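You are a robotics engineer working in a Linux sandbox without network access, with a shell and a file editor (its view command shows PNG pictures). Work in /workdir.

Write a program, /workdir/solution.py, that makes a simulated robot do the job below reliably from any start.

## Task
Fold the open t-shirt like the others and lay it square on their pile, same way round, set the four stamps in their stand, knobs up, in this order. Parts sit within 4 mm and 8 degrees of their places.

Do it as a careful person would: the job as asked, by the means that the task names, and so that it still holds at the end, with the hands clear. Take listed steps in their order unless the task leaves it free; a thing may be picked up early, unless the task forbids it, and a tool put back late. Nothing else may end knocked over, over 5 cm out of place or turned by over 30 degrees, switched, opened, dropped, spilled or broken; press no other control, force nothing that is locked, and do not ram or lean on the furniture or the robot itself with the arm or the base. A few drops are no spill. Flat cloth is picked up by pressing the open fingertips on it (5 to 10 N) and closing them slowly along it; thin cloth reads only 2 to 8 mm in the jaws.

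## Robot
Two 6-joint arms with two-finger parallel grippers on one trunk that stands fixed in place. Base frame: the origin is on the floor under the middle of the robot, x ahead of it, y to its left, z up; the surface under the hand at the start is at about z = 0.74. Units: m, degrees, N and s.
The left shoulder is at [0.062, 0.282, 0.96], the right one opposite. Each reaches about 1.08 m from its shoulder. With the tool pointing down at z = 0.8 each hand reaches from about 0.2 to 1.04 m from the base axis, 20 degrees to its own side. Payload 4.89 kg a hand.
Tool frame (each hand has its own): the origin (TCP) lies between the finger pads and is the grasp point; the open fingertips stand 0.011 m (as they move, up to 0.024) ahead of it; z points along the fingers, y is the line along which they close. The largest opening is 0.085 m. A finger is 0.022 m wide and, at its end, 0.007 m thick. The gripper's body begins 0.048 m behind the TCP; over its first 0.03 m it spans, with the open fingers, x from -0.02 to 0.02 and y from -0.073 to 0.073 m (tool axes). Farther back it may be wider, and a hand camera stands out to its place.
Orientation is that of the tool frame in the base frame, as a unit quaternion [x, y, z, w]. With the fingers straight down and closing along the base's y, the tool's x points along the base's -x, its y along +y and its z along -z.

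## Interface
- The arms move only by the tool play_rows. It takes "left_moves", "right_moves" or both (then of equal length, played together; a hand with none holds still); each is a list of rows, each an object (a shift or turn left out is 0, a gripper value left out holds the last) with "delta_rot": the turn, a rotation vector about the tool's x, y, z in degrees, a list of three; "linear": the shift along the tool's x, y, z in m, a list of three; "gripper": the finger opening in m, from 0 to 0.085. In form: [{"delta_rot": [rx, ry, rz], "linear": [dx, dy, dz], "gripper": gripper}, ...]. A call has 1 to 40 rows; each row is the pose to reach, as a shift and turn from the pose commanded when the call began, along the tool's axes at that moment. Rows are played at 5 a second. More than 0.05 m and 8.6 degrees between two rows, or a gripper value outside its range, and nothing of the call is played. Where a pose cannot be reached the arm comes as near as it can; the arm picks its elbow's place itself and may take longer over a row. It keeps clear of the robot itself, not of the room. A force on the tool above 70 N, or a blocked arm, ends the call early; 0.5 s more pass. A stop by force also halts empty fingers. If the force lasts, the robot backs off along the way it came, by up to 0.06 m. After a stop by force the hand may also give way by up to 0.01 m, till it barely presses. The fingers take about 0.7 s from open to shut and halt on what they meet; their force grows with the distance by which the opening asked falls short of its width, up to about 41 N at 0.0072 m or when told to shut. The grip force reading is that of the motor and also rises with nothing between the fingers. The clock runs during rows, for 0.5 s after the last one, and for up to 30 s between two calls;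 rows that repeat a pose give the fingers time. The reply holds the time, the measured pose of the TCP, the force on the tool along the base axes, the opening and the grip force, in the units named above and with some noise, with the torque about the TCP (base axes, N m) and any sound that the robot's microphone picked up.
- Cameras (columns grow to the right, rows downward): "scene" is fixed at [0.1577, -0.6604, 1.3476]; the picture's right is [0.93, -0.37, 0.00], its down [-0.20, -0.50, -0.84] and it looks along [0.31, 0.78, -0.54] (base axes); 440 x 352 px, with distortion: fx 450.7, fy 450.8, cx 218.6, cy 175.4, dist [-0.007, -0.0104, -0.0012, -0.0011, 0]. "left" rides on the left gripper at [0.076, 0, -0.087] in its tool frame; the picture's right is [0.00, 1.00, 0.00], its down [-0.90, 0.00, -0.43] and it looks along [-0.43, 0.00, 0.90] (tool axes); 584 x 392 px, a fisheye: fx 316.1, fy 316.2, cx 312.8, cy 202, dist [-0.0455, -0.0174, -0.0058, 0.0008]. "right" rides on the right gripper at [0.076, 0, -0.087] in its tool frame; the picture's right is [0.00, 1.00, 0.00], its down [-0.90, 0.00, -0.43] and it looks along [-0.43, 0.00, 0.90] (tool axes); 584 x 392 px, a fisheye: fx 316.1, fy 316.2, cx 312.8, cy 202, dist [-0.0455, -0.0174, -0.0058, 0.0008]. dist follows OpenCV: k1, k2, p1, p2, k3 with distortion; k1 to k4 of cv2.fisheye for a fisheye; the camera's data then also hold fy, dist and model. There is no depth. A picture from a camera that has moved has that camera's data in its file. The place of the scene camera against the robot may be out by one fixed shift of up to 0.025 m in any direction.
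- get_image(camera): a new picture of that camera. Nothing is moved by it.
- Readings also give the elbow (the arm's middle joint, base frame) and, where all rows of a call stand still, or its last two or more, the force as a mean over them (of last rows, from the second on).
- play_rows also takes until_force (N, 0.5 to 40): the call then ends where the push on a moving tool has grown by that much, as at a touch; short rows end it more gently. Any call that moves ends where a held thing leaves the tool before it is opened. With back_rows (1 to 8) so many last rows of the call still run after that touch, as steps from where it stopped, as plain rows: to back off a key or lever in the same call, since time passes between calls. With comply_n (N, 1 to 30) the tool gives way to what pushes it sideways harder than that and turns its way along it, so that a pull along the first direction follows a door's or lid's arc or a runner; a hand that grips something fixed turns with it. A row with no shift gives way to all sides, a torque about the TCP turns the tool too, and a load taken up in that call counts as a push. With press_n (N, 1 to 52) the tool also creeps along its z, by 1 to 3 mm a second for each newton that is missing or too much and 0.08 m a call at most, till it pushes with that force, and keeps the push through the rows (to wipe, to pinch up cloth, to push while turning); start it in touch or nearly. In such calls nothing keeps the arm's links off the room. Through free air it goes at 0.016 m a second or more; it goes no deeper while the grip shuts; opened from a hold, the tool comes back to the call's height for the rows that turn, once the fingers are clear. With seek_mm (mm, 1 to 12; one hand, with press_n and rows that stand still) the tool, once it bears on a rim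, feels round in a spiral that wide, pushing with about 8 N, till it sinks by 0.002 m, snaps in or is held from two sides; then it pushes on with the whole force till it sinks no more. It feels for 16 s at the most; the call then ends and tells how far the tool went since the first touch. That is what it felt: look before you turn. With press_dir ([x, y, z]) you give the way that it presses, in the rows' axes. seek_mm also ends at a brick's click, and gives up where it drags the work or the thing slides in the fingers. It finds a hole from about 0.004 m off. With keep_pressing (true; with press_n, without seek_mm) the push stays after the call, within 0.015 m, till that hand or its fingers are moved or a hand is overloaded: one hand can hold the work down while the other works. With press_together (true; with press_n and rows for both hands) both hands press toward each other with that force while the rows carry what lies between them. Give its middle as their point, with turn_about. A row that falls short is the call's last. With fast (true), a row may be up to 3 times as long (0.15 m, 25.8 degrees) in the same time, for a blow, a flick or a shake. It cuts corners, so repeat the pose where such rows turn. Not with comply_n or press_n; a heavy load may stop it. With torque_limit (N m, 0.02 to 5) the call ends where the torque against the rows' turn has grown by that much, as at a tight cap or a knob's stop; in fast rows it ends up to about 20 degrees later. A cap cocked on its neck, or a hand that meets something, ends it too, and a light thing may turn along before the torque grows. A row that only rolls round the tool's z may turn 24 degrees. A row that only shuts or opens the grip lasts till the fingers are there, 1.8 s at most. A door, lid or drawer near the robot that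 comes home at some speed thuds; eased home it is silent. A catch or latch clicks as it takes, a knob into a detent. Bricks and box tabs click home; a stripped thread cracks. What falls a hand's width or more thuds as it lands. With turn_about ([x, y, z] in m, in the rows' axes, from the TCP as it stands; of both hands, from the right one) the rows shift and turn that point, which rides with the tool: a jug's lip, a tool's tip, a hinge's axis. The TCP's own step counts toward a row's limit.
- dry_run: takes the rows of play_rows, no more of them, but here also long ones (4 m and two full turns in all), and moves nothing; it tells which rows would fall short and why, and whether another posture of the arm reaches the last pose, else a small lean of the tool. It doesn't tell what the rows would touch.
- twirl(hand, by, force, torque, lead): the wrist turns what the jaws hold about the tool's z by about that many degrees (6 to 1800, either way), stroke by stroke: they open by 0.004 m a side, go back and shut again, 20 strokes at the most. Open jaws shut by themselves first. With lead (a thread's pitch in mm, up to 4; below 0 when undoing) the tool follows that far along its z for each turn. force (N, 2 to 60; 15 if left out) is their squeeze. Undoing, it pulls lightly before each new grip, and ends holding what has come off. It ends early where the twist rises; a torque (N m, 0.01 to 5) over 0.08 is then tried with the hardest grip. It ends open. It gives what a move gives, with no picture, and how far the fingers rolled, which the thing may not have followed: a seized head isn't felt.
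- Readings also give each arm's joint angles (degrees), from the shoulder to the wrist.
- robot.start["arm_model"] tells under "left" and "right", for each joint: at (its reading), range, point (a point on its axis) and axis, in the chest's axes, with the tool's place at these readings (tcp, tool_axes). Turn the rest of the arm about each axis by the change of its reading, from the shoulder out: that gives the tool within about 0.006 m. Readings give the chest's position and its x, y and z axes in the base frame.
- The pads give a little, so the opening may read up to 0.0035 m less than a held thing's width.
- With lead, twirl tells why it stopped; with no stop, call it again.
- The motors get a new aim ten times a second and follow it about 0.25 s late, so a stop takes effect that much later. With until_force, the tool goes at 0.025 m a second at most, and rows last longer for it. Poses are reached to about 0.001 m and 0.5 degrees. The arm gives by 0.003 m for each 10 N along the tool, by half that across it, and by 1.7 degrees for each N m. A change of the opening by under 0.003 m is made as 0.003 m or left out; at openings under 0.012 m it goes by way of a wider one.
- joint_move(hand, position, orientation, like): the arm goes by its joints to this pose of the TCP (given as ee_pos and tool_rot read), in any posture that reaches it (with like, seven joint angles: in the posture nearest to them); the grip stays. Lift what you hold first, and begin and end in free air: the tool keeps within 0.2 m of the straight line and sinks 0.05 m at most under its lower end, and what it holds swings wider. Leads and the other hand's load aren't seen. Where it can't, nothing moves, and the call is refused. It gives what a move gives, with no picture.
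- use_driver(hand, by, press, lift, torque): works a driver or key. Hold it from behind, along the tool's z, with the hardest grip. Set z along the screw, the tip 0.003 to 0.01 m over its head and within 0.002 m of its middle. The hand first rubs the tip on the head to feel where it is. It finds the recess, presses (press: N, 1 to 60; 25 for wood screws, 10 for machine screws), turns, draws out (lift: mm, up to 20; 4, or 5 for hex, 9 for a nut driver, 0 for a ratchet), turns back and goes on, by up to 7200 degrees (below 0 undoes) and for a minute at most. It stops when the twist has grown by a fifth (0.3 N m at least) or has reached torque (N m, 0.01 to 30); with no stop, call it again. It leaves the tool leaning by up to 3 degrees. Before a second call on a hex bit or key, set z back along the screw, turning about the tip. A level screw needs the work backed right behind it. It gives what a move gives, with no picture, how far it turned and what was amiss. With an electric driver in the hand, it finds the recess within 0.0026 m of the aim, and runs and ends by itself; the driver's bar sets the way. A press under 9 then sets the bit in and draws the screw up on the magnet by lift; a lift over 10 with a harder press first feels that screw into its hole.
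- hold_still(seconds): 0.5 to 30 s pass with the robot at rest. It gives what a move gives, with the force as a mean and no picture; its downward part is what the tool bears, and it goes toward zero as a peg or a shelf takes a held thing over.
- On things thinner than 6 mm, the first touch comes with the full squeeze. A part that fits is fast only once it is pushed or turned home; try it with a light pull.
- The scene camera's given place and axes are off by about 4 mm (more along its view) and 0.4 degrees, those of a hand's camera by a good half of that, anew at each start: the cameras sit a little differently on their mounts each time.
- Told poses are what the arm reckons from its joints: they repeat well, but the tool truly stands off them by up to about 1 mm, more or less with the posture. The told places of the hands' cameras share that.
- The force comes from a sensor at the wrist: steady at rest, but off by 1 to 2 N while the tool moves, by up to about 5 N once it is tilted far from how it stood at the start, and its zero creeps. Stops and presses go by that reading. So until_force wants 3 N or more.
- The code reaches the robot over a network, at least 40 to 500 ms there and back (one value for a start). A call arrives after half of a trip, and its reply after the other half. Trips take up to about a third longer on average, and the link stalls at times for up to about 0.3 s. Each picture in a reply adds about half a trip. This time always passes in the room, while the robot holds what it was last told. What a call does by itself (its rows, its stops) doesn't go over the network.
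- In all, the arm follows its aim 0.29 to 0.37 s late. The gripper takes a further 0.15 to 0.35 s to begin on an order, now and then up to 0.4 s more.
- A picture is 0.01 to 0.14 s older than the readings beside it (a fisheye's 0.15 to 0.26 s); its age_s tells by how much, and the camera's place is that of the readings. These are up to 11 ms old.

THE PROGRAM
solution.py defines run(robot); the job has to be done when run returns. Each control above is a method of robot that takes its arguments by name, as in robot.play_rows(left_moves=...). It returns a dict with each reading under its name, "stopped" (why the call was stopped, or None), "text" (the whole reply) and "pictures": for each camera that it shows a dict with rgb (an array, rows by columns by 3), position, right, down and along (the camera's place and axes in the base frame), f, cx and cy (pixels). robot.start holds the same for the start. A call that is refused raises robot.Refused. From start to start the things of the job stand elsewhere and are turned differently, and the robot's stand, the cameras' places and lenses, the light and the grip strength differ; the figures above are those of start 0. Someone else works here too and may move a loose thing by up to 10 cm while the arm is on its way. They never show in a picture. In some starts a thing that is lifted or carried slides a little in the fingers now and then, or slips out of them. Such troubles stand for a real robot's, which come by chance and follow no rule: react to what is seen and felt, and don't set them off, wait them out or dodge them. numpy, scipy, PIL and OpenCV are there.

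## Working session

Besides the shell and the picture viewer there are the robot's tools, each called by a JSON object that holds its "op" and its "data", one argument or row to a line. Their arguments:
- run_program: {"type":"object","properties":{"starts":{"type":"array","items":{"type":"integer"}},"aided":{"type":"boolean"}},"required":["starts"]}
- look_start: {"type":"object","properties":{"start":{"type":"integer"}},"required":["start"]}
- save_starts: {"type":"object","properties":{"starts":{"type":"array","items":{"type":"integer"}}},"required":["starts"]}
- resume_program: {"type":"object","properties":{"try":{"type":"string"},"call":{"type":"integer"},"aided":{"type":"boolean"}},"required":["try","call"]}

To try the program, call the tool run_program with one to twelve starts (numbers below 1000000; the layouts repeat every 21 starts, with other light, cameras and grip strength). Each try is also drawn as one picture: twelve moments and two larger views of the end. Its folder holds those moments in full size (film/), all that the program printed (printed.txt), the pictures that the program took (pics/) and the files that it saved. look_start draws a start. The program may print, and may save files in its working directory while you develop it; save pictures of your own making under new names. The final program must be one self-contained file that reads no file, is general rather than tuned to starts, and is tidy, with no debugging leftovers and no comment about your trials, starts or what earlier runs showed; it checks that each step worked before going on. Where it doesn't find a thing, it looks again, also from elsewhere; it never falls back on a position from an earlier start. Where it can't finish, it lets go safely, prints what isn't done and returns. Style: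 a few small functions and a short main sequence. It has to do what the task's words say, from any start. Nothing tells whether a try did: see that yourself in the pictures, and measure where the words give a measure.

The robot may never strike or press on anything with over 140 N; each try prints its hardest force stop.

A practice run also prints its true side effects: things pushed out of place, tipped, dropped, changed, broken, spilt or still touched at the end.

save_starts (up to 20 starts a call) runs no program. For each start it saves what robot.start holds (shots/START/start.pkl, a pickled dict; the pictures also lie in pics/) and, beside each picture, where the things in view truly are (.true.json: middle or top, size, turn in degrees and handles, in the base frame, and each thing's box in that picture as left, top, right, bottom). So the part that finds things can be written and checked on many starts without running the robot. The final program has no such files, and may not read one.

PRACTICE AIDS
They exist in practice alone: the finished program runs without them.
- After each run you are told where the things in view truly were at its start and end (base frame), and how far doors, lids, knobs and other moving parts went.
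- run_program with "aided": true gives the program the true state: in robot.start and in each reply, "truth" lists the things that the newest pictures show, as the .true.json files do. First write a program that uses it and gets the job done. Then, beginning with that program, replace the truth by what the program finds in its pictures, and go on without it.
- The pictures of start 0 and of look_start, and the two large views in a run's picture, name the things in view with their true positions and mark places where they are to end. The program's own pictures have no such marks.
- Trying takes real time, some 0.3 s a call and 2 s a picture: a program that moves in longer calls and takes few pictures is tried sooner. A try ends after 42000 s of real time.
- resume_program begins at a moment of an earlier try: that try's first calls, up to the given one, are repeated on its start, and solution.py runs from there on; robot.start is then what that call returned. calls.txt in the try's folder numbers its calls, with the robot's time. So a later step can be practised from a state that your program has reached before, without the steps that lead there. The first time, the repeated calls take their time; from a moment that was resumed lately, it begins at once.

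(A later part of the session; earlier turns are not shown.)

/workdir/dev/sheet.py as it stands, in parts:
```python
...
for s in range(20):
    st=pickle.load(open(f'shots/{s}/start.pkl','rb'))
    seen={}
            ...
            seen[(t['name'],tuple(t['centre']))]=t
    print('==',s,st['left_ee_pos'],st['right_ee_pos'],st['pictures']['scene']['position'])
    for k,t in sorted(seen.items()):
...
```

View /workdir/out/sheet4.png

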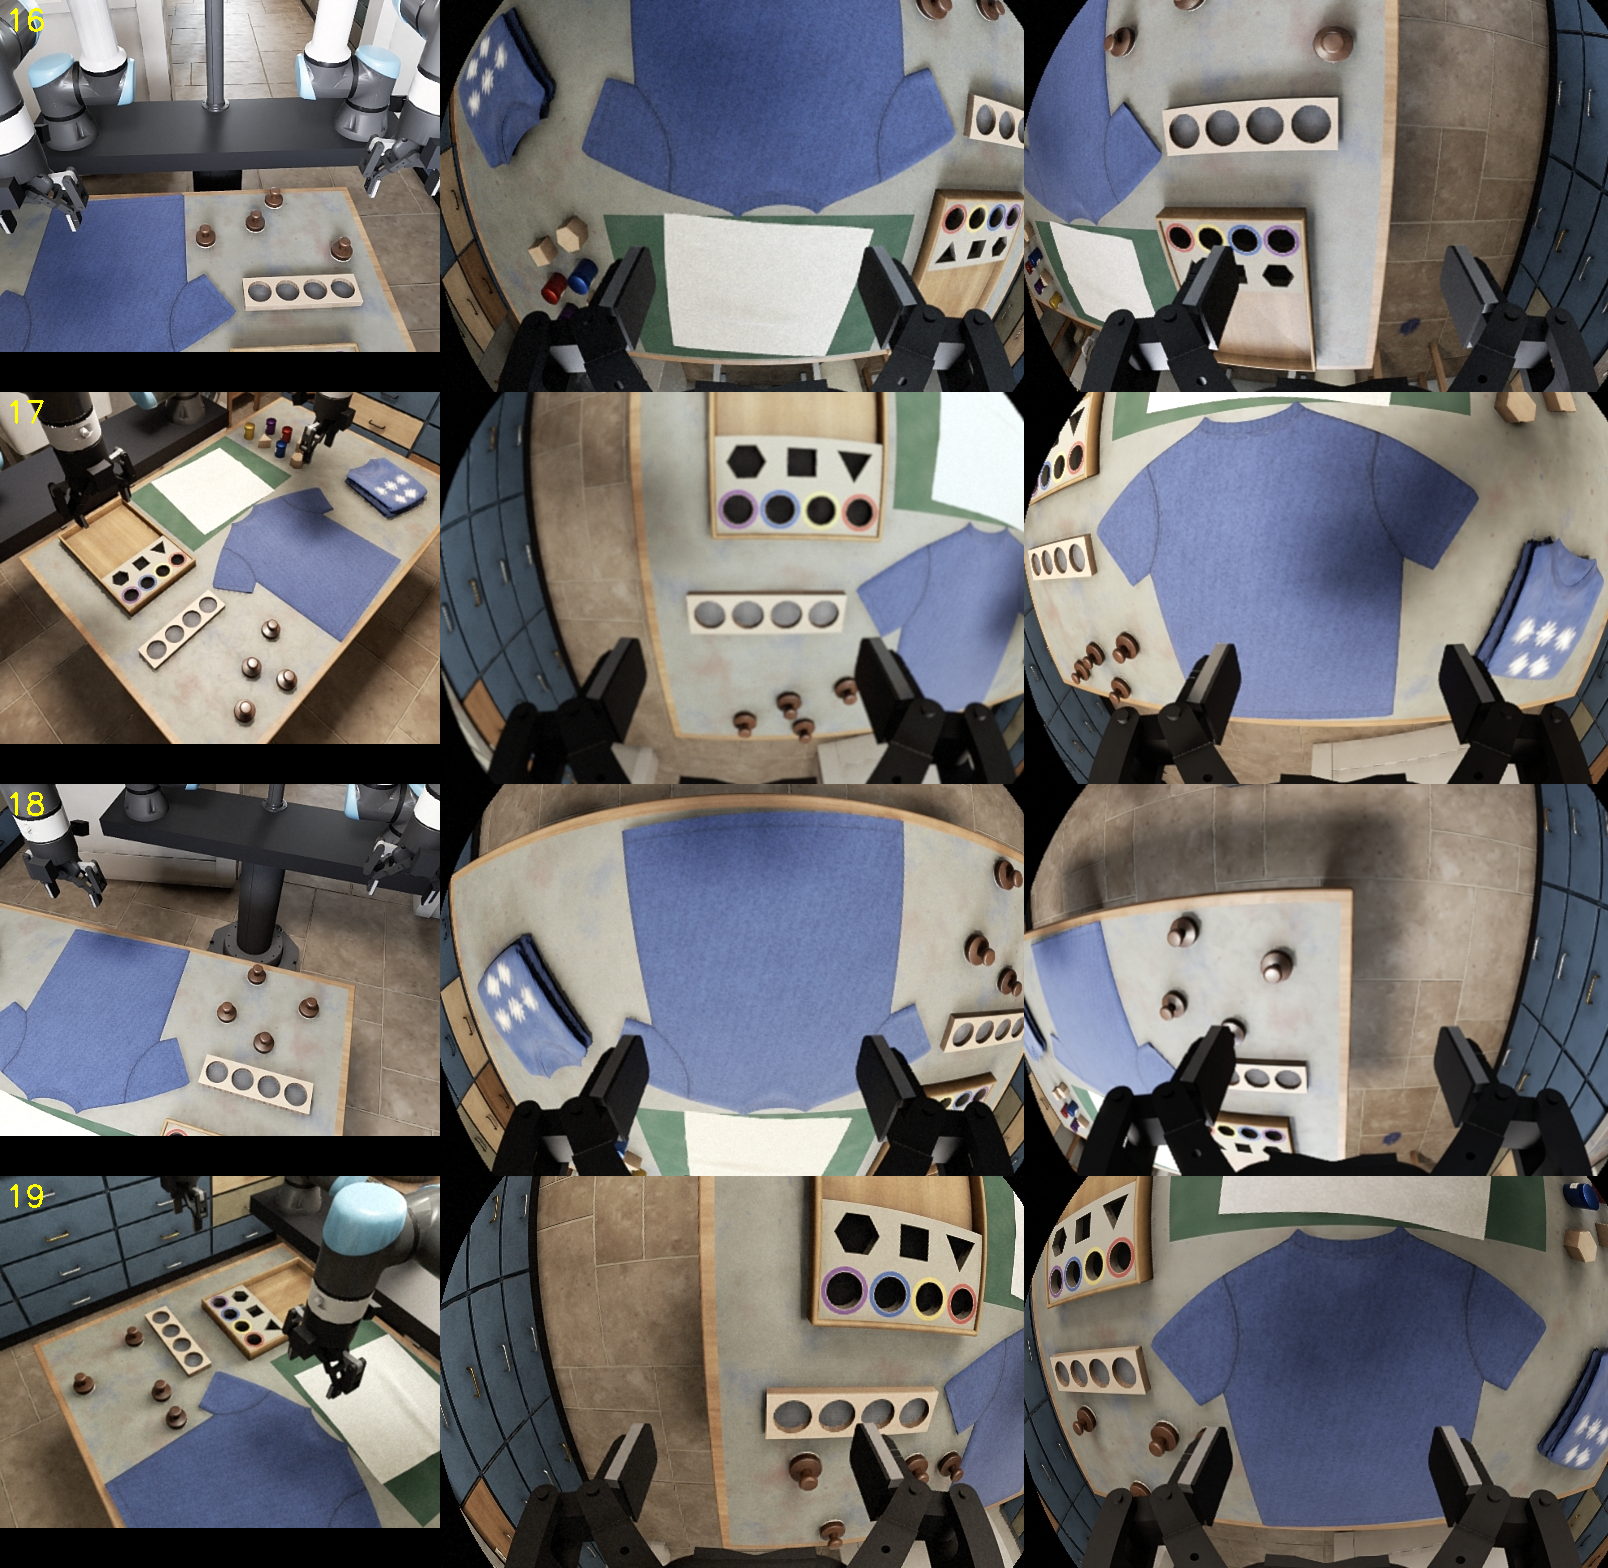

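View /workdir/out/sheet2.png

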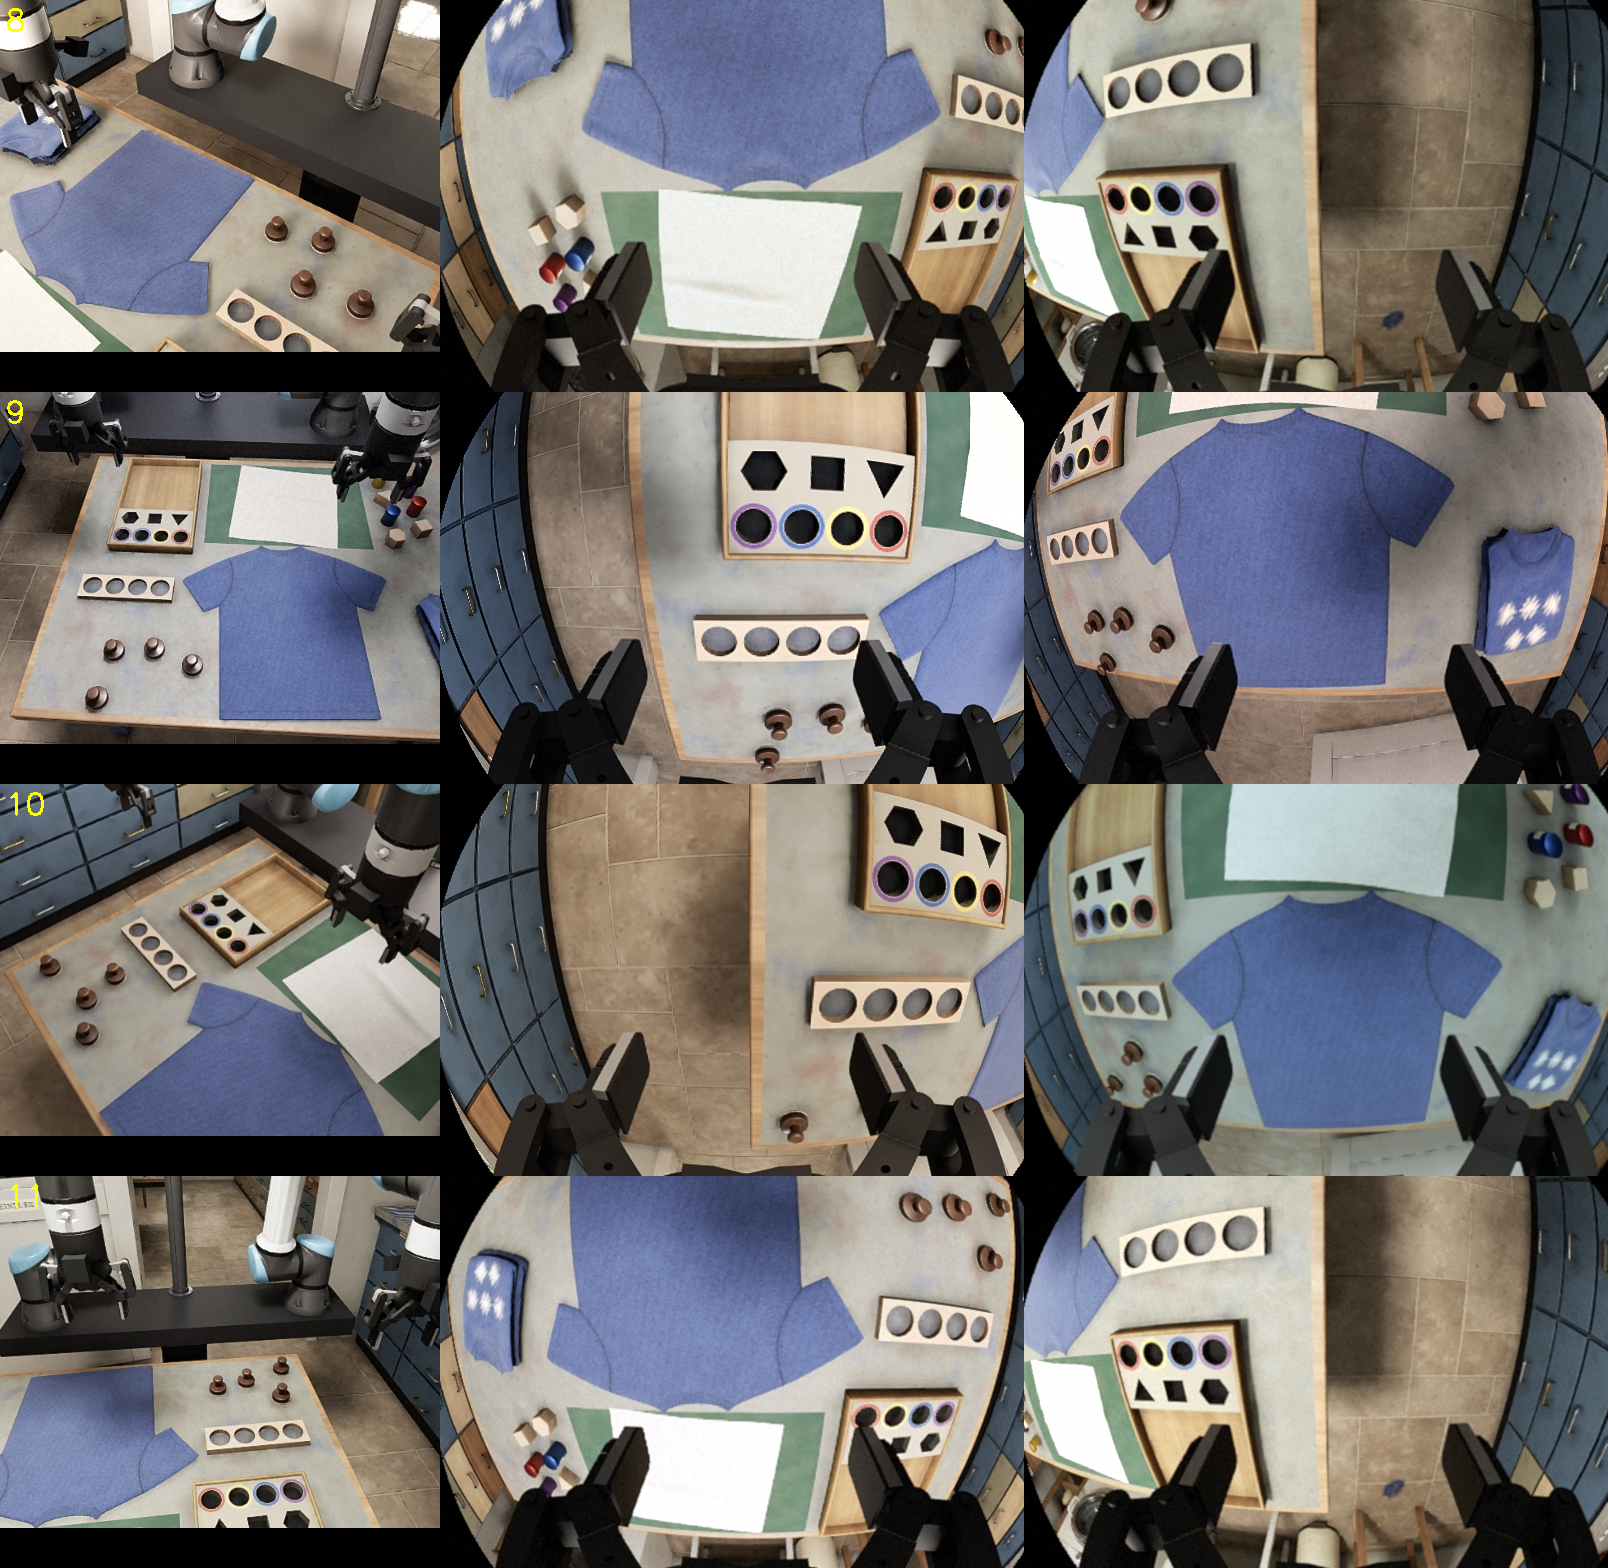

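{"op": "save_starts", "data": {
  "starts": [20,21,22,23,39,41]
}}

```text
shots/20: start.pkl, pics/000_scene.true.json, pics/000_right.true.json, pics/000_left.true.json
shots/21: start.pkl, pics/000_scene.true.json, pics/000_right.true.json, pics/000_left.true.json
shots/22: start.pkl, pics/000_scene.true.json, pics/000_right.true.json, pics/000_left.true.json
shots/23: start.pkl, pics/000_scene.true.json, pics/000_right.true.json, pics/000_left.true.json
shots/39: start.pkl, pics/000_scene.true.json, pics/000_right.true.json, pics/000_left.true.json
shots/41: start.pkl, pics/000_scene.true.json, pics/000_right.true.json, pics/000_left.true.json
```

```bash
cd /workdir; cat > dev/sheet2.py <<'E'
import pickle, json, numpy as np, cv2
for s in [20,21,22,23,39,41,9,17]:
    st=pickle.load(open(f'shots/{s}/start.pkl','rb'))
    seen={}
    for c in ['scene','left','right']:
        for t in json.load(open(f'shots/{s}/pics/000_{c}.true.json'))['things']:
            seen[(t['name'],tuple(t['centre']))]=t
    print('==',s,st['left_ee_pos'],st['right_ee_pos'],st['pictures']['scene']['position'])
    for k,t in sorted(seen.items()):
        if 'shirt' in k[0]: print('  ',t)
        elif 'stamp' in k[0] and s>19: print('  ',k,t.get('size'),t.get('yaw'))
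E
python3 dev/sheet2.py
cat > dev/cam.py <<'E'
import numpy as np, cv2
def project(c,P):
    P=np.asarray(P,float); d=P-np.asarray(c['position'])
    x=d@np.asarray(c['right']); y=d@np.asarray(c['down']); z=d@np.asarray(c['along'])
    k=c['dist']
    if c['model']=='fisheye':
        r=np.hypot(x,y); th=np.arctan2(r,z); t2=th*th
        td=th*(1+t2*(k[0]+t2*(k[1]+t2*(k[2]+t2*k[3]))))
        s=td/np.maximum(r,1e-9); u=x*s; v=y*s; ok=th<1.15
    else:
        a=x/z;b=y/z;r2=a*a+b*b;g=1+r2*(k[0]+r2*(k[1]+r2*k[4]))
        u=a*g+2*k[2]*a*b+k[3]*(r2+2*a*a); v=b*g+k[2]*(r2+2*b*b)+2*k[3]*a*b; ok=(z>0)&(r2<1)
    return np.stack([np.where(ok,c['cx']+c['f']*u,-1e3),np.where(ok,c['cy']+c['fy']*v,-1e3)],-1)
def ortho(c,x0,x1,y0,y1,z=.742,res=.002):
    # picture: up = +x, left = +y
    xs=np.arange(x1,x0,-res); ys=np.arange(y1,y0,-res)
    X,Y=np.meshgrid(xs,ys,indexing='ij')
    uv=project(c,np.stack([X,Y,np.full_like(X,z)],-1)).astype(np.float32)
    return cv2.remap(c['rgb'],uv[...,0],uv[...,1],cv2.INTER_CUBIC)
E
cat > dev/o1.py <<'E'
import sys; sys.path.insert(0,'dev')
from cam import *
import pickle
ims=[]
for s in range(21):
    st=pickle.load(open(f'shots/{s}/start.pkl','rb'))
    a=[ortho(st['pictures'][c],.1,1.2,-.9,.9,.742,.004) for c in ('left','right')]
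    Y=np.arange(.9,-.9,-.004)
    mid=(st['left_ee_pos'][1]+st['right_ee_pos'][1])/2
    im=np.where((Y>mid)[None,:,None],a[0],a[1]).copy()
    cv2.putText(im,str(s),(5,30),0,1,(255,255,0),2); ims.append(im)
ims+= [ims[0]*0]*3
cv2.imwrite('out/ortho.png',np.vstack([np.hstack(ims[i*4:i*4+4]) for i in range(6)])[...,::-1])
E
python3 dev/o1.py
```

```text
== 20 [0.5448, 0.1319, 0.9971] [0.5238, -0.3365, 1.0725] [1.1731 0.1297 1.4901]
   {'name': 'blue t-shirt', 'centre': [0.744, 0.2, 0.742], 'corners': [[0.966, 0.378, 0.742], [0.616, 0.446, 0.743], [0.642, -0.058, 0.743], [0.984, 0.046, 0.742]], 'top_z': 0.748, 'own_corners': [[0.966, 0.378, 0.742], [0.984, 0.046, 0.742], [0.642, -0.058, 0.743], [0.616, 0.446, 0.743]], 'lies_open': 1.0, 'neck': [0.541, 0.189, 0.742], 'box': [467, 126, 617, 335]}
   ('round stamp', (0.79, -0.004, 0.763)) [0.046, 0.046, 0.046] 1.0
   ('round stamp', (0.795, -0.313, 0.763)) [0.046, 0.046, 0.046] 162.0
   ('round stamp', (0.815, -0.089, 0.763)) [0.046, 0.046, 0.046] -142.0
   ('round stamp', (0.892, -0.203, 0.763)) [0.046, 0.046, 0.046] 25.0
   ('stamp stand', (0.685, -0.2, 0.749)) [0.232, 0.064, 0.018] 90.0
== 21 [0.5511, 0.2244, 1.0344] [0.6498, -0.2067, 1.0101] [0.1039 0.5848 1.3933]
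   {'name': 'blue t-shirt', 'centre': [0.506, -0.25, 0.742], 'corners': [[0.283, -0.428, 0.742], [0.634, -0.496, 0.743], [0.608, 0.008, 0.743], [0.266, -0.096, 0.742]], 'top_z': 0.748, 'own_corners': [[0.283, -0.428, 0.742], [0.266, -0.096, 0.742], [0.608, 0.008, 0.743], [0.634, -0.496, 0.743]], 'lies_open': 1.0, 'neck': [0.709, -0.239, 0.742], 'box': [57, -110, 498, 195]}
   ('round stamp', (0.319, 0.242, 0.763)) [0.046, 0.046, 0.046] 2.0
   ('round stamp', (0.33, 0.109, 0.763)) [0.046, 0.046, 0.046] 72.0
   ('round stamp', (0.407, -0.052, 0.763)) [0.046, 0.046, 0.046] -17.0
   ('round stamp', (0.457, 0.216, 0.763)) [0.046, 0.046, 0.046] 17.0
   ('stamp stand', (0.565, 0.15, 0.749)) [0.232, 0.064, 0.018] -90.0
== 22 [0.5271, 0.1899, 1.0251] [0.5721, -0.374, 1.057] [ 1.3977 -0.1047  1.2974]
   {'name': 'blue t-shirt', 'centre': [0.744, 0.2, 0.742], 'corners': [[0.966, 0.378, 0.742], [0.616, 0.446, 0.743], [0.642, -0.058, 0.743], [0.984, 0.046, 0.742]], 'top_z': 0.748, 'own_corners': [[0.966, 0.378, 0.742], [0.984, 0.046, 0.742], [0.642, -0.058, 0.743], [0.616, 0.446, 0.743]], 'lies_open': 1.0, 'neck': [0.541, 0.189, 0.742], 'box': [497, 98, 627, 321]}
   ('round stamp', (0.78, -0.216, 0.763)) [0.046, 0.046, 0.046] -12.0
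   ('round stamp', (0.855, -0.135, 0.763)) [0.046, 0.046, 0.046] 81.0
   ('round stamp', (0.873, -0.218, 0.763)) [0.046, 0.046, 0.046] 143.0
   ('round stamp', (0.914, -0.312, 0.763)) [0.046, 0.046, 0.046] 148.0
   ('stamp stand', (0.685, -0.2, 0.749)) [0.232, 0.064, 0.018] 90.0
== 23 [0.6429, 0.1769, 1.0717] [0.6284, -0.4127, 1.0728] [ 0.993  -0.562   1.5106]
   {'name': 'blue t-shirt', 'centre': [0.744, 0.15, 0.742], 'corners': [[0.966, 0.328, 0.742], [0.616, 0.396, 0.743], [0.642, -0.108, 0.743], [0.984, -0.004, 0.742]], 'top_z': 0.748, 'own_corners': [[0.966, 0.328, 0.742], [0.984, -0.004, 0.742], [0.642, -0.108, 0.743], [0.616, 0.396, 0.743]], 'lies_open': 1.0, 'neck': [0.541, 0.139, 0.742], 'box': [490, 62, 627, 299]}
   ('round stamp', (0.78, -0.139, 0.763)) [0.046, 0.046, 0.046] 20.0
   ('round stamp', (0.857, -0.17, 0.763)) [0.046, 0.046, 0.046] -144.0
   ('round stamp', (0.873, -0.365, 0.763)) [0.046, 0.046, 0.046] 126.0
   ('round stamp', (0.922, -0.083, 0.763)) [0.046, 0.046, 0.046] -154.0
   ('stamp stand', (0.685, -0.25, 0.749)) [0.232, 0.064, 0.018] 90.0
== 39 [0.6811, 0.37, 0.9793] [0.5403, -0.1505, 0.9962] [1.0837 0.3402 1.5327]
   {'name': 'blue t-shirt', 'centre': [0.806, -0.25, 0.742], 'corners': [[0.583, -0.428, 0.742], [0.934, -0.496, 0.743], [0.908, 0.008, 0.743], [0.566, -0.096, 0.742]], 'top_z': 0.748, 'own_corners': [[0.583, -0.428, 0.742], [0.566, -0.096, 0.742], [0.908, 0.008, 0.743], [0.934, -0.496, 0.743]], 'lies_open': 1.0, 'neck': [1.009, -0.239, 0.742], 'box': [108, 154, 414, 378]}
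   ('round stamp', (0.6, 0.093, 0.763)) [0.046, 0.046, 0.046] -89.0
   ('round stamp', (0.657, 0.232, 0.763)) [0.046, 0.046, 0.046] -23.0
   ('round stamp', (0.722, 0.048, 0.763)) [0.046, 0.046, 0.046] -4.0
   ('round stamp', (0.771, 0.147, 0.763)) [0.046, 0.046, 0.046] -76.0
   ('stamp stand', (0.865, 0.15, 0.749)) [0.232, 0.064, 0.018] -90.0
== 41 [0.6576, 0.2404, 1.0113] [0.636, -0.4037, 1.0578] [ 1.2987 -0.2121  1.4007]
   {'name': 'blue t-shirt', 'centre': [0.744, 0.2, 0.742], 'corners': [[0.966, 0.378, 0.742], [0.616, 0.446, 0.743], [0.642, -0.058, 0.743], [0.984, 0.046, 0.742]], 'top_z': 0.748, 'own_corners': [[0.966, 0.378, 0.742], [0.984, 0.046, 0.742], [0.642, -0.058, 0.743], [0.616, 0.446, 0.743]], 'lies_open': 1.0, 'neck': [0.541, 0.189, 0.742], 'box': [508, 58, 632, 299]}
   ('round stamp', (0.79, -0.004, 0.763)) [0.046, 0.046, 0.046] 1.0
   ('round stamp', (0.795, -0.313, 0.763)) [0.046, 0.046, 0.046] 162.0
   ('round stamp', (0.815, -0.089, 0.763)) [0.046, 0.046, 0.046] -142.0
   ('round stamp', (0.892, -0.203, 0.763)) [0.046, 0.046, 0.046] 25.0
   ('stamp stand', (0.685, -0.2, 0.749)) [0.232, 0.064, 0.018] 90.0
== 9 [0.6684, 0.3446, 1.0778] [0.5271, -0.191, 1.017] [1.1681 0.1084 1.5749]
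   {'name': 'blue t-shirt', 'centre': [0.744, 0.25, 0.742], 'corners': [[0.966, 0.428, 0.742], [0.616, 0.496, 0.743], [0.642, -0.008, 0.743], [0.984, 0.096, 0.742]], 'top_z': 0.748, 'own_corners': [[0.966, 0.428, 0.742], [0.984, 0.096, 0.742], [0.642, -0.008, 0.743], [0.616, 0.496, 0.743]], 'lies_open': 1.0, 'neck': [0.541, 0.239, 0.742], 'box': [427, 129, 617, 358]}
   {'name': 'folded blue t-shirt', 'centre': [0.776, 0.655, 0.771], 'size': [0.189, 0.229, 0.021], 'yaw': 98.0, 'tilt': 0, 'foot_top_z': [0.761, 0.782], 'box': [600, 224, 636, 298]}
== 17 [0.6666, 0.3375, 1.0] [0.5335, -0.1712, 1.0725] [ 0.9923 -0.3316  1.5403]
   {'name': 'blue t-shirt', 'centre': [0.744, 0.25, 0.742], 'corners': [[0.966, 0.428, 0.742], [0.616, 0.496, 0.743], [0.642, -0.008, 0.743], [0.984, 0.096, 0.742]], 'top_z': 0.748, 'own_corners': [[0.966, 0.428, 0.742], [0.984, 0.096, 0.742], [0.642, -0.008, 0.743], [0.616, 0.496, 0.743]], 'lies_open': 1.0, 'neck': [0.541, 0.239, 0.742], 'box': [408, 111, 601, 338]}
   {'name': 'folded blue t-shirt', 'centre': [0.776, 0.65, 0.771], 'size': [0.189, 0.229, 0.021], 'yaw': 77.0, 'tilt': 0, 'foot_top_z': [0.761, 0.782], 'box': [586, 205, 633, 286]}
   {'name': 'folded blue t-shirt', 'centre': [0.778, 0.648, 0.75], 'size': [0.189, 0.229, 0.021], 'yaw': 74.0, 'tilt': 0, 'foot_top_z': [0.738, 0.762], 'box': [582, 203, 627, 278]}
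```

View /workdir/out/ortho.png

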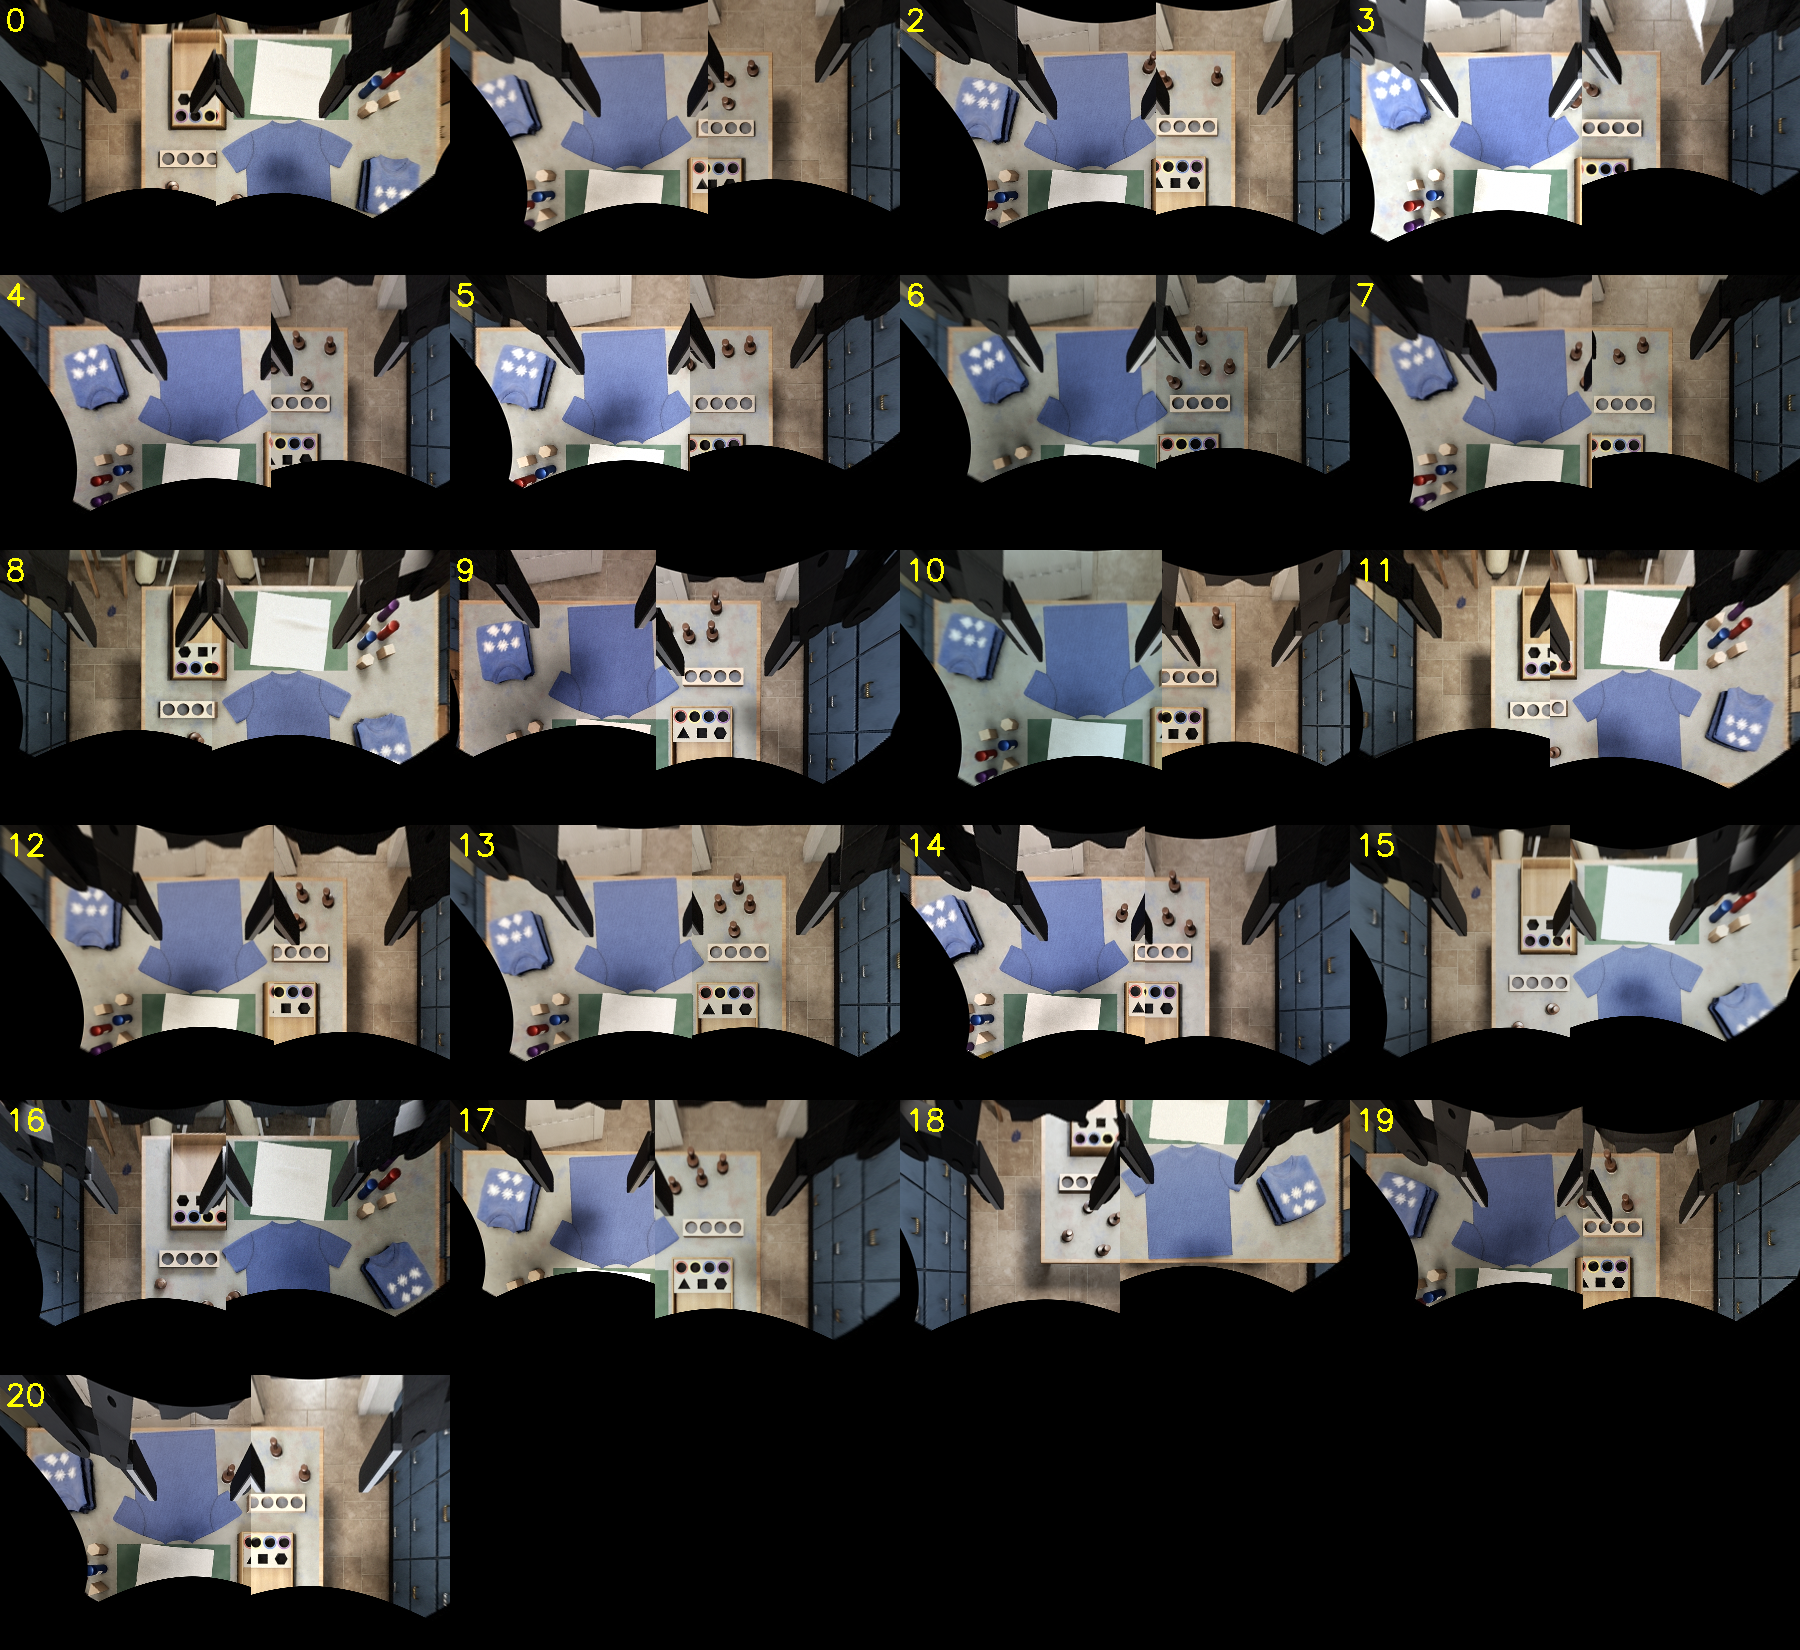

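```bash
cd /workdir; cat > dev/lib.py <<'E'
import numpy as np, cv2, pickle, time
from scipy.spatial.transform import Rotation as Rot, Slerp
np.set_printoptions(precision=4, suppress=True, linewidth=160)
DOWN = Rot.from_quat([0, 1, 0, 0])
def orient(yaw=0., lean=0., toward=None):
    """yaw about vertical; fingers lean by `lean` degrees toward azimuth `toward` (default yaw)"""
    a=np.radians(yaw if toward is None else toward)
    return Rot.from_rotvec(np.radians(lean)*np.array([np.sin(a),-np.cos(a),0]))*Rot.from_euler('z',yaw,degrees=True)*DOWN
class Bot:
    def __init__(s, robot):
        s.r=robot; s.last=robot.start; s.cmd={}; s.n=0
        for h in ('left','right'): s.sync(h)
    def pose(s,h): return np.array(s.last[h+'_ee_pos']), Rot.from_quat(s.last[h+'_tool_rot'])
    def sync(s,h): s.cmd[h]=s.pose(h)
    def rows(s,h,poses):
        p0,R0=s.cmd[h]; out=[]
        for p,R,g in poses:
            row={'linear':[float(v) for v in R0.inv().apply(np.asarray(p)-p0)],'delta_rot':[float(v) for v in (R0.inv()*R).as_rotvec(degrees=True)]}
            if g is not None: row['gripper']=float(g)
            out.append(row)
        return out
    def play(s,plans,**kw):
        n=max(len(v) for v in plans.values())
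        plans={h:list(v)+[v[-1]]*(n-len(v)) for h,v in plans.items()}
        for i in range(0,n,40):
            s.last=s.r.play_rows(**{h+'_moves':s.rows(h,v[i:i+40]) for h,v in plans.items()},**kw)
            for h,v in plans.items():
                s.cmd[h]=(np.array(v[i:i+40][-1][0],float),v[i:i+40][-1][1])
                p,R=s.pose(h)
                if s.last['stopped'] or kw.get('press_n') or np.linalg.norm(p-s.cmd[h][0])>.006:
                    if not kw: print('  off',h,p-s.cmd[h][0],s.last['stopped'])
                    s.sync(h)
            if s.last['stopped']: break
        return s.last
    def line(s,h,ways,step=.04,turn=8.,grip=None):
        p0,R0=s.cmd[h]; out=[]
        for p,R in ways:
            p=np.asarray(p,float); R=R0 if R is None else R
            n=max(1,int(np.ceil(max(np.linalg.norm(p-p0)/step,np.degrees((R0.inv()*R).magnitude())/turn))))
            sl=Slerp([0,1],Rot.concatenate([R0,R]))
            out+=[(p0+(p-p0)*(i/n),sl(i/n),grip) for i in range(1,n+1)]
            p0,R0=p,R
        return out
    def go(s,h,p,R=None,step=.04,grip=None,**kw):
        return s.play({h:s.line(h,[(p,R)],step,grip=grip)},**kw)
    def grip(s,h,gs,**kw):
        p,R=s.cmd[h]; return s.play({h:[(p,R,g) for g in gs]},**kw)
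    def snap(s,cam,name=None):
        r=s.r.get_image(camera=cam); c=r['pictures'][cam]; s.n+=1
        pickle.dump((c,r.get('truth')),open(f'snap{s.n:02d}_{name or cam}.pkl','wb'))
        s.truth=r.get('truth')
        return c
    def say(s,h,tag=''):
        L=s.last; print(tag,'t',L['t'],'p',L[h+'_ee_pos'],'F',L[h+'_ft_force'],'gap',L[h+'_finger_gap'],'gf',L[h+'_grip_force'],L['stopped'],'pics',list(L.get('pictures',{})))
E
cat > dev/mk.sh <<'E'
#!/bin/bash
cat /workdir/dev/cam.py /workdir/dev/lib.py $1 > /workdir/solution.py
E
chmod +x dev/mk.sh
cat > dev/e1.py <<'E'
def run(robot):
    b=Bot(robot); h='right'
    b.go(h,[.42,-.62,.98],orient(0,-20)); b.say(h); print(b.last['text']); print(b.last.keys())
    b.snap(h,'pile'); print(b.truth)
    b.go(h,[.43,-.65,.88],orient(0,-20)); b.snap(h,'pile')
    b.go(h,[.40,-.65,.80],orient(0,30)); b.snap(h,'pileside')
    b.go(h,[.45,-.26,1.1],orient(0,-20)); b.snap(h,'shirt'); b.say(h)
    # pinch at the sleeve
    b.go(h,[.60,-.46,.80],orient(0,0),grip=.04); b.say(h)
    b.go(h,[.60,-.46,.765]); b.say(h)
    b.go(h,[.60,-.46,.74],step=.002,until_force=4); b.say(h,'touch')
    b.snap(h)
    b.grip(h,[.04]*4,press_n=7); b.say(h,'press')
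    b.grip(h,list(np.linspace(.036,0,10))+[0]*3,press_n=7); b.say(h,'shut'); print(b.last['text'])
    b.snap(h)
    p=b.cmd[h][0]
    b.go(h,p+[0,0,.03],step=.01); b.say(h,'lift'); b.snap(h); b.snap('scene')
    b.go(h,p+[0,.05,.12],step=.02); b.say(h,'lift'); b.snap(h); b.snap('scene'); print(b.truth)
    b.go(h,p+[0,.2,.15],step=.02); b.say(h,'lift'); b.snap(h); b.snap('scene'); b.snap('left')
    b.go(h,p+[0,.29,.02],step=.02); b.say(h,'down'); b.snap(h); b.snap('scene')
    b.grip(h,[.04]*4); b.go(h,p+[0,.29,.1],step=.02)
    b.go(h,[.45,-.26,1.1],orient(0,-20)); b.snap(h,'shirt'); b.say(h); print(b.truth)
E
dev/mk.sh dev/e1.py
```

```text
(no output)
```

{"op": "run_program", "data": {
  "starts": [0],
  "aided": true
}}

```text
start 0: the program ran to its end; ended at 41 s after 32 calls; force stops 0; side effects: none; picture: runs/004_start0/film.png
truly, at the start (base frame, m): blue t-shirt middle [0.506, -0.25, 0.742], its own corners (two of the hem, then the upper outer ends) [[0.283, -0.428, 0.742], [0.266, -0.096, 0.742], [0.608, 0.008, 0.743], [0.634, -0.496, 0.743]], the middle of its top edge [0.709, -0.239, 0.742], 100% lying open; round stamp middle [0.33, 0.109, 0.763], turned 72.0 degrees; round stamp middle [0.319, 0.242, 0.763], turned 2.0 degrees; round stamp middle [0.407, -0.052, 0.763], turned -17.0 degrees; round stamp middle [0.457, 0.216, 0.763], turned 17.0 degrees; stamp stand middle [0.565, 0.15, 0.749], turned -90.0 degrees; kit case middle [0.855, 0.11, 0.757], turned 90.0 degrees; napkin middle [0.88, -0.26, 0.741], its own corners [[1.044, -0.128, 0.741], [0.748, -0.097, 0.742], [0.722, -0.392, 0.741], [1.008, -0.422, 0.741]], 99% lying open; hexagonal resist block middle [0.75, -0.545, 0.758], turned 107.0 degrees
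truly, at the end (base frame, m): blue t-shirt middle [0.521, -0.216, 0.748], its own corners (two of the hem, then the upper outer ends) [[0.35, -0.367, 0.747], [0.276, -0.126, 0.742], [0.619, -0.012, 0.742], [0.632, -0.191, 0.76]], the middle of its top edge [0.71, -0.263, 0.742], 67% lying open; round stamp middle [0.33, 0.109, 0.763], turned 72.0 degrees; round stamp middle [0.319, 0.242, 0.763], turned 2.0 degrees; round stamp middle [0.407, -0.052, 0.763], turned -17.0 degrees; round stamp middle [0.457, 0.216, 0.763], turned 17.0 degrees; stamp stand middle [0.565, 0.15, 0.749], turned -90.0 degrees; kit case middle [0.855, 0.11, 0.757], turned 90.0 degrees
'square resist block', 'centre': [0.788, -0.625, 0.758], 'size': [0.036, 0.036, 0.036], 'yaw': 107.0, 'tilt': 0, 'foot_top_z': [0.74, 0.776]}, {'name': 'napkin', 'centre': [0.88, -0.26, 0.741], 'corners': [[1.008, -0.422, 0.741], [1.044, -0.128, 0.741], [0.748, -0.097, 0.742], [0.722, -0.392, 0.741]], 'top_z': 0.75, 'own_corners': [[1.044, -0.128, 0.741], [0.748, -0.097, 0.742], [0.722, -0.392, 0.741], [1.008, -0.422, 0.741]], 'lies_open': 0.99}, {'name': 'triangular resist block', 'centre': [0.893, -0.547, 0.758], 'size': [0.047, 0.04, 0.036], 'yaw': 107.0, 'tilt': 0, 'foot_top_z': [0.74, 0.776]}, {'name': 'red madder pot', 'centre': [0.863, -0.625, 0.766], 'size': [0.038, 0.038, 0.052], 'yaw': 90.0, 'tilt': 0, 'foot_top_z': [0.74, 0.792]}, {'name': 'kit case', 'centre': [0.855, 0.11, 0.757], 'size': [0.226, 0.345, 0.034], 'yaw': 90.0, 'tilt': 0, 'foot_top_z': [0.74, 0.774]}, {'name': 'yellow weld pot', 'centre': [0.975, -0.545, 0.766], 'size': [0.038, 0.038, 0.052], 'yaw': 90.0, 'tilt': 0, 'foot_top_z': [0.74, 0.792]}]
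lift t 32.9 p [0.5989, -0.2602, 0.9139] F [-0.1, -0.1, -0.6] gap 0.0035 gf 9.6 None pics []
down t 35.4 p [0.5991, -0.1702, 0.7845] F [-0.2, -0.3, -0.6] gap 0.0035 gf 10.0 None pics []
 t 41.3 p [0.4473, -0.26, 1.0981] F [0.0, 0.4, -1.0] gap 0.0395 gf 0.1 None pics []
[{'name': 'blue t-shirt', 'centre': [0.521, -0.216, 0.748], 'corners': [[0.368, -0.391, 0.75], [0.714, -0.299, 0.747], [0.609, -0.005, 0.743], [0.276, -0.126, 0.742]], 'top_z': 0.779, 'own_corners': [[0.35, -0.367, 0.747], [0.276, -0.126, 0.742], [0.619, -0.012, 0.742], [0.632, -0.191, 0.76]], 'lies_open': 0.67, 'neck': [0.71, -0.263, 0.742]}, {'name': 'round stamp', 'centre': [0.33, 0.109, 0.763], 'size': [0.046, 0.046, 0.046], 'yaw': 72.0, 'tilt': 0, 'foot_top_z': [0.74, 0.786]}, {'name': 'round stamp', 'centre': [0.319, 0.242, 0.763], 'size': [0.046, 0.046, 0.046], 'yaw': 2.0, 'tilt': 0, 'foot_top_z': [0.74, 0.786]}, {'name': 'round stamp', 'centre': [0.407, -0.052, 0.763], 'size': [0.046, 0.046, 0.046], 'yaw': -17.0, 'tilt': 0, 'foot_top_z': [0.74, 0.786]}, {'name': 'round stamp', 'centre': [0.457, 0.216, 0.763], 'size': [0.046, 0.046, 0.046], 'yaw': 17.0, 'tilt': 0, 'foot_top_z': [0.74, 0.786]}, {'name': 'stamp stand', 'centre': [0.565, 0.15, 0.749], 'size': [0.232, 0.064, 0.018], 'yaw': -90.0, 'tilt': 0, 'foot_top_z': [0.74, 0.758]}, {'name': 'kit case', 'centre': [0.855, 0.11, 0.757], 'size': [0.226, 0.345, 0.034], 'yaw': 90.0, 'tilt': 0, 'foot_top_z': [0.74, 0.774]}]
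```

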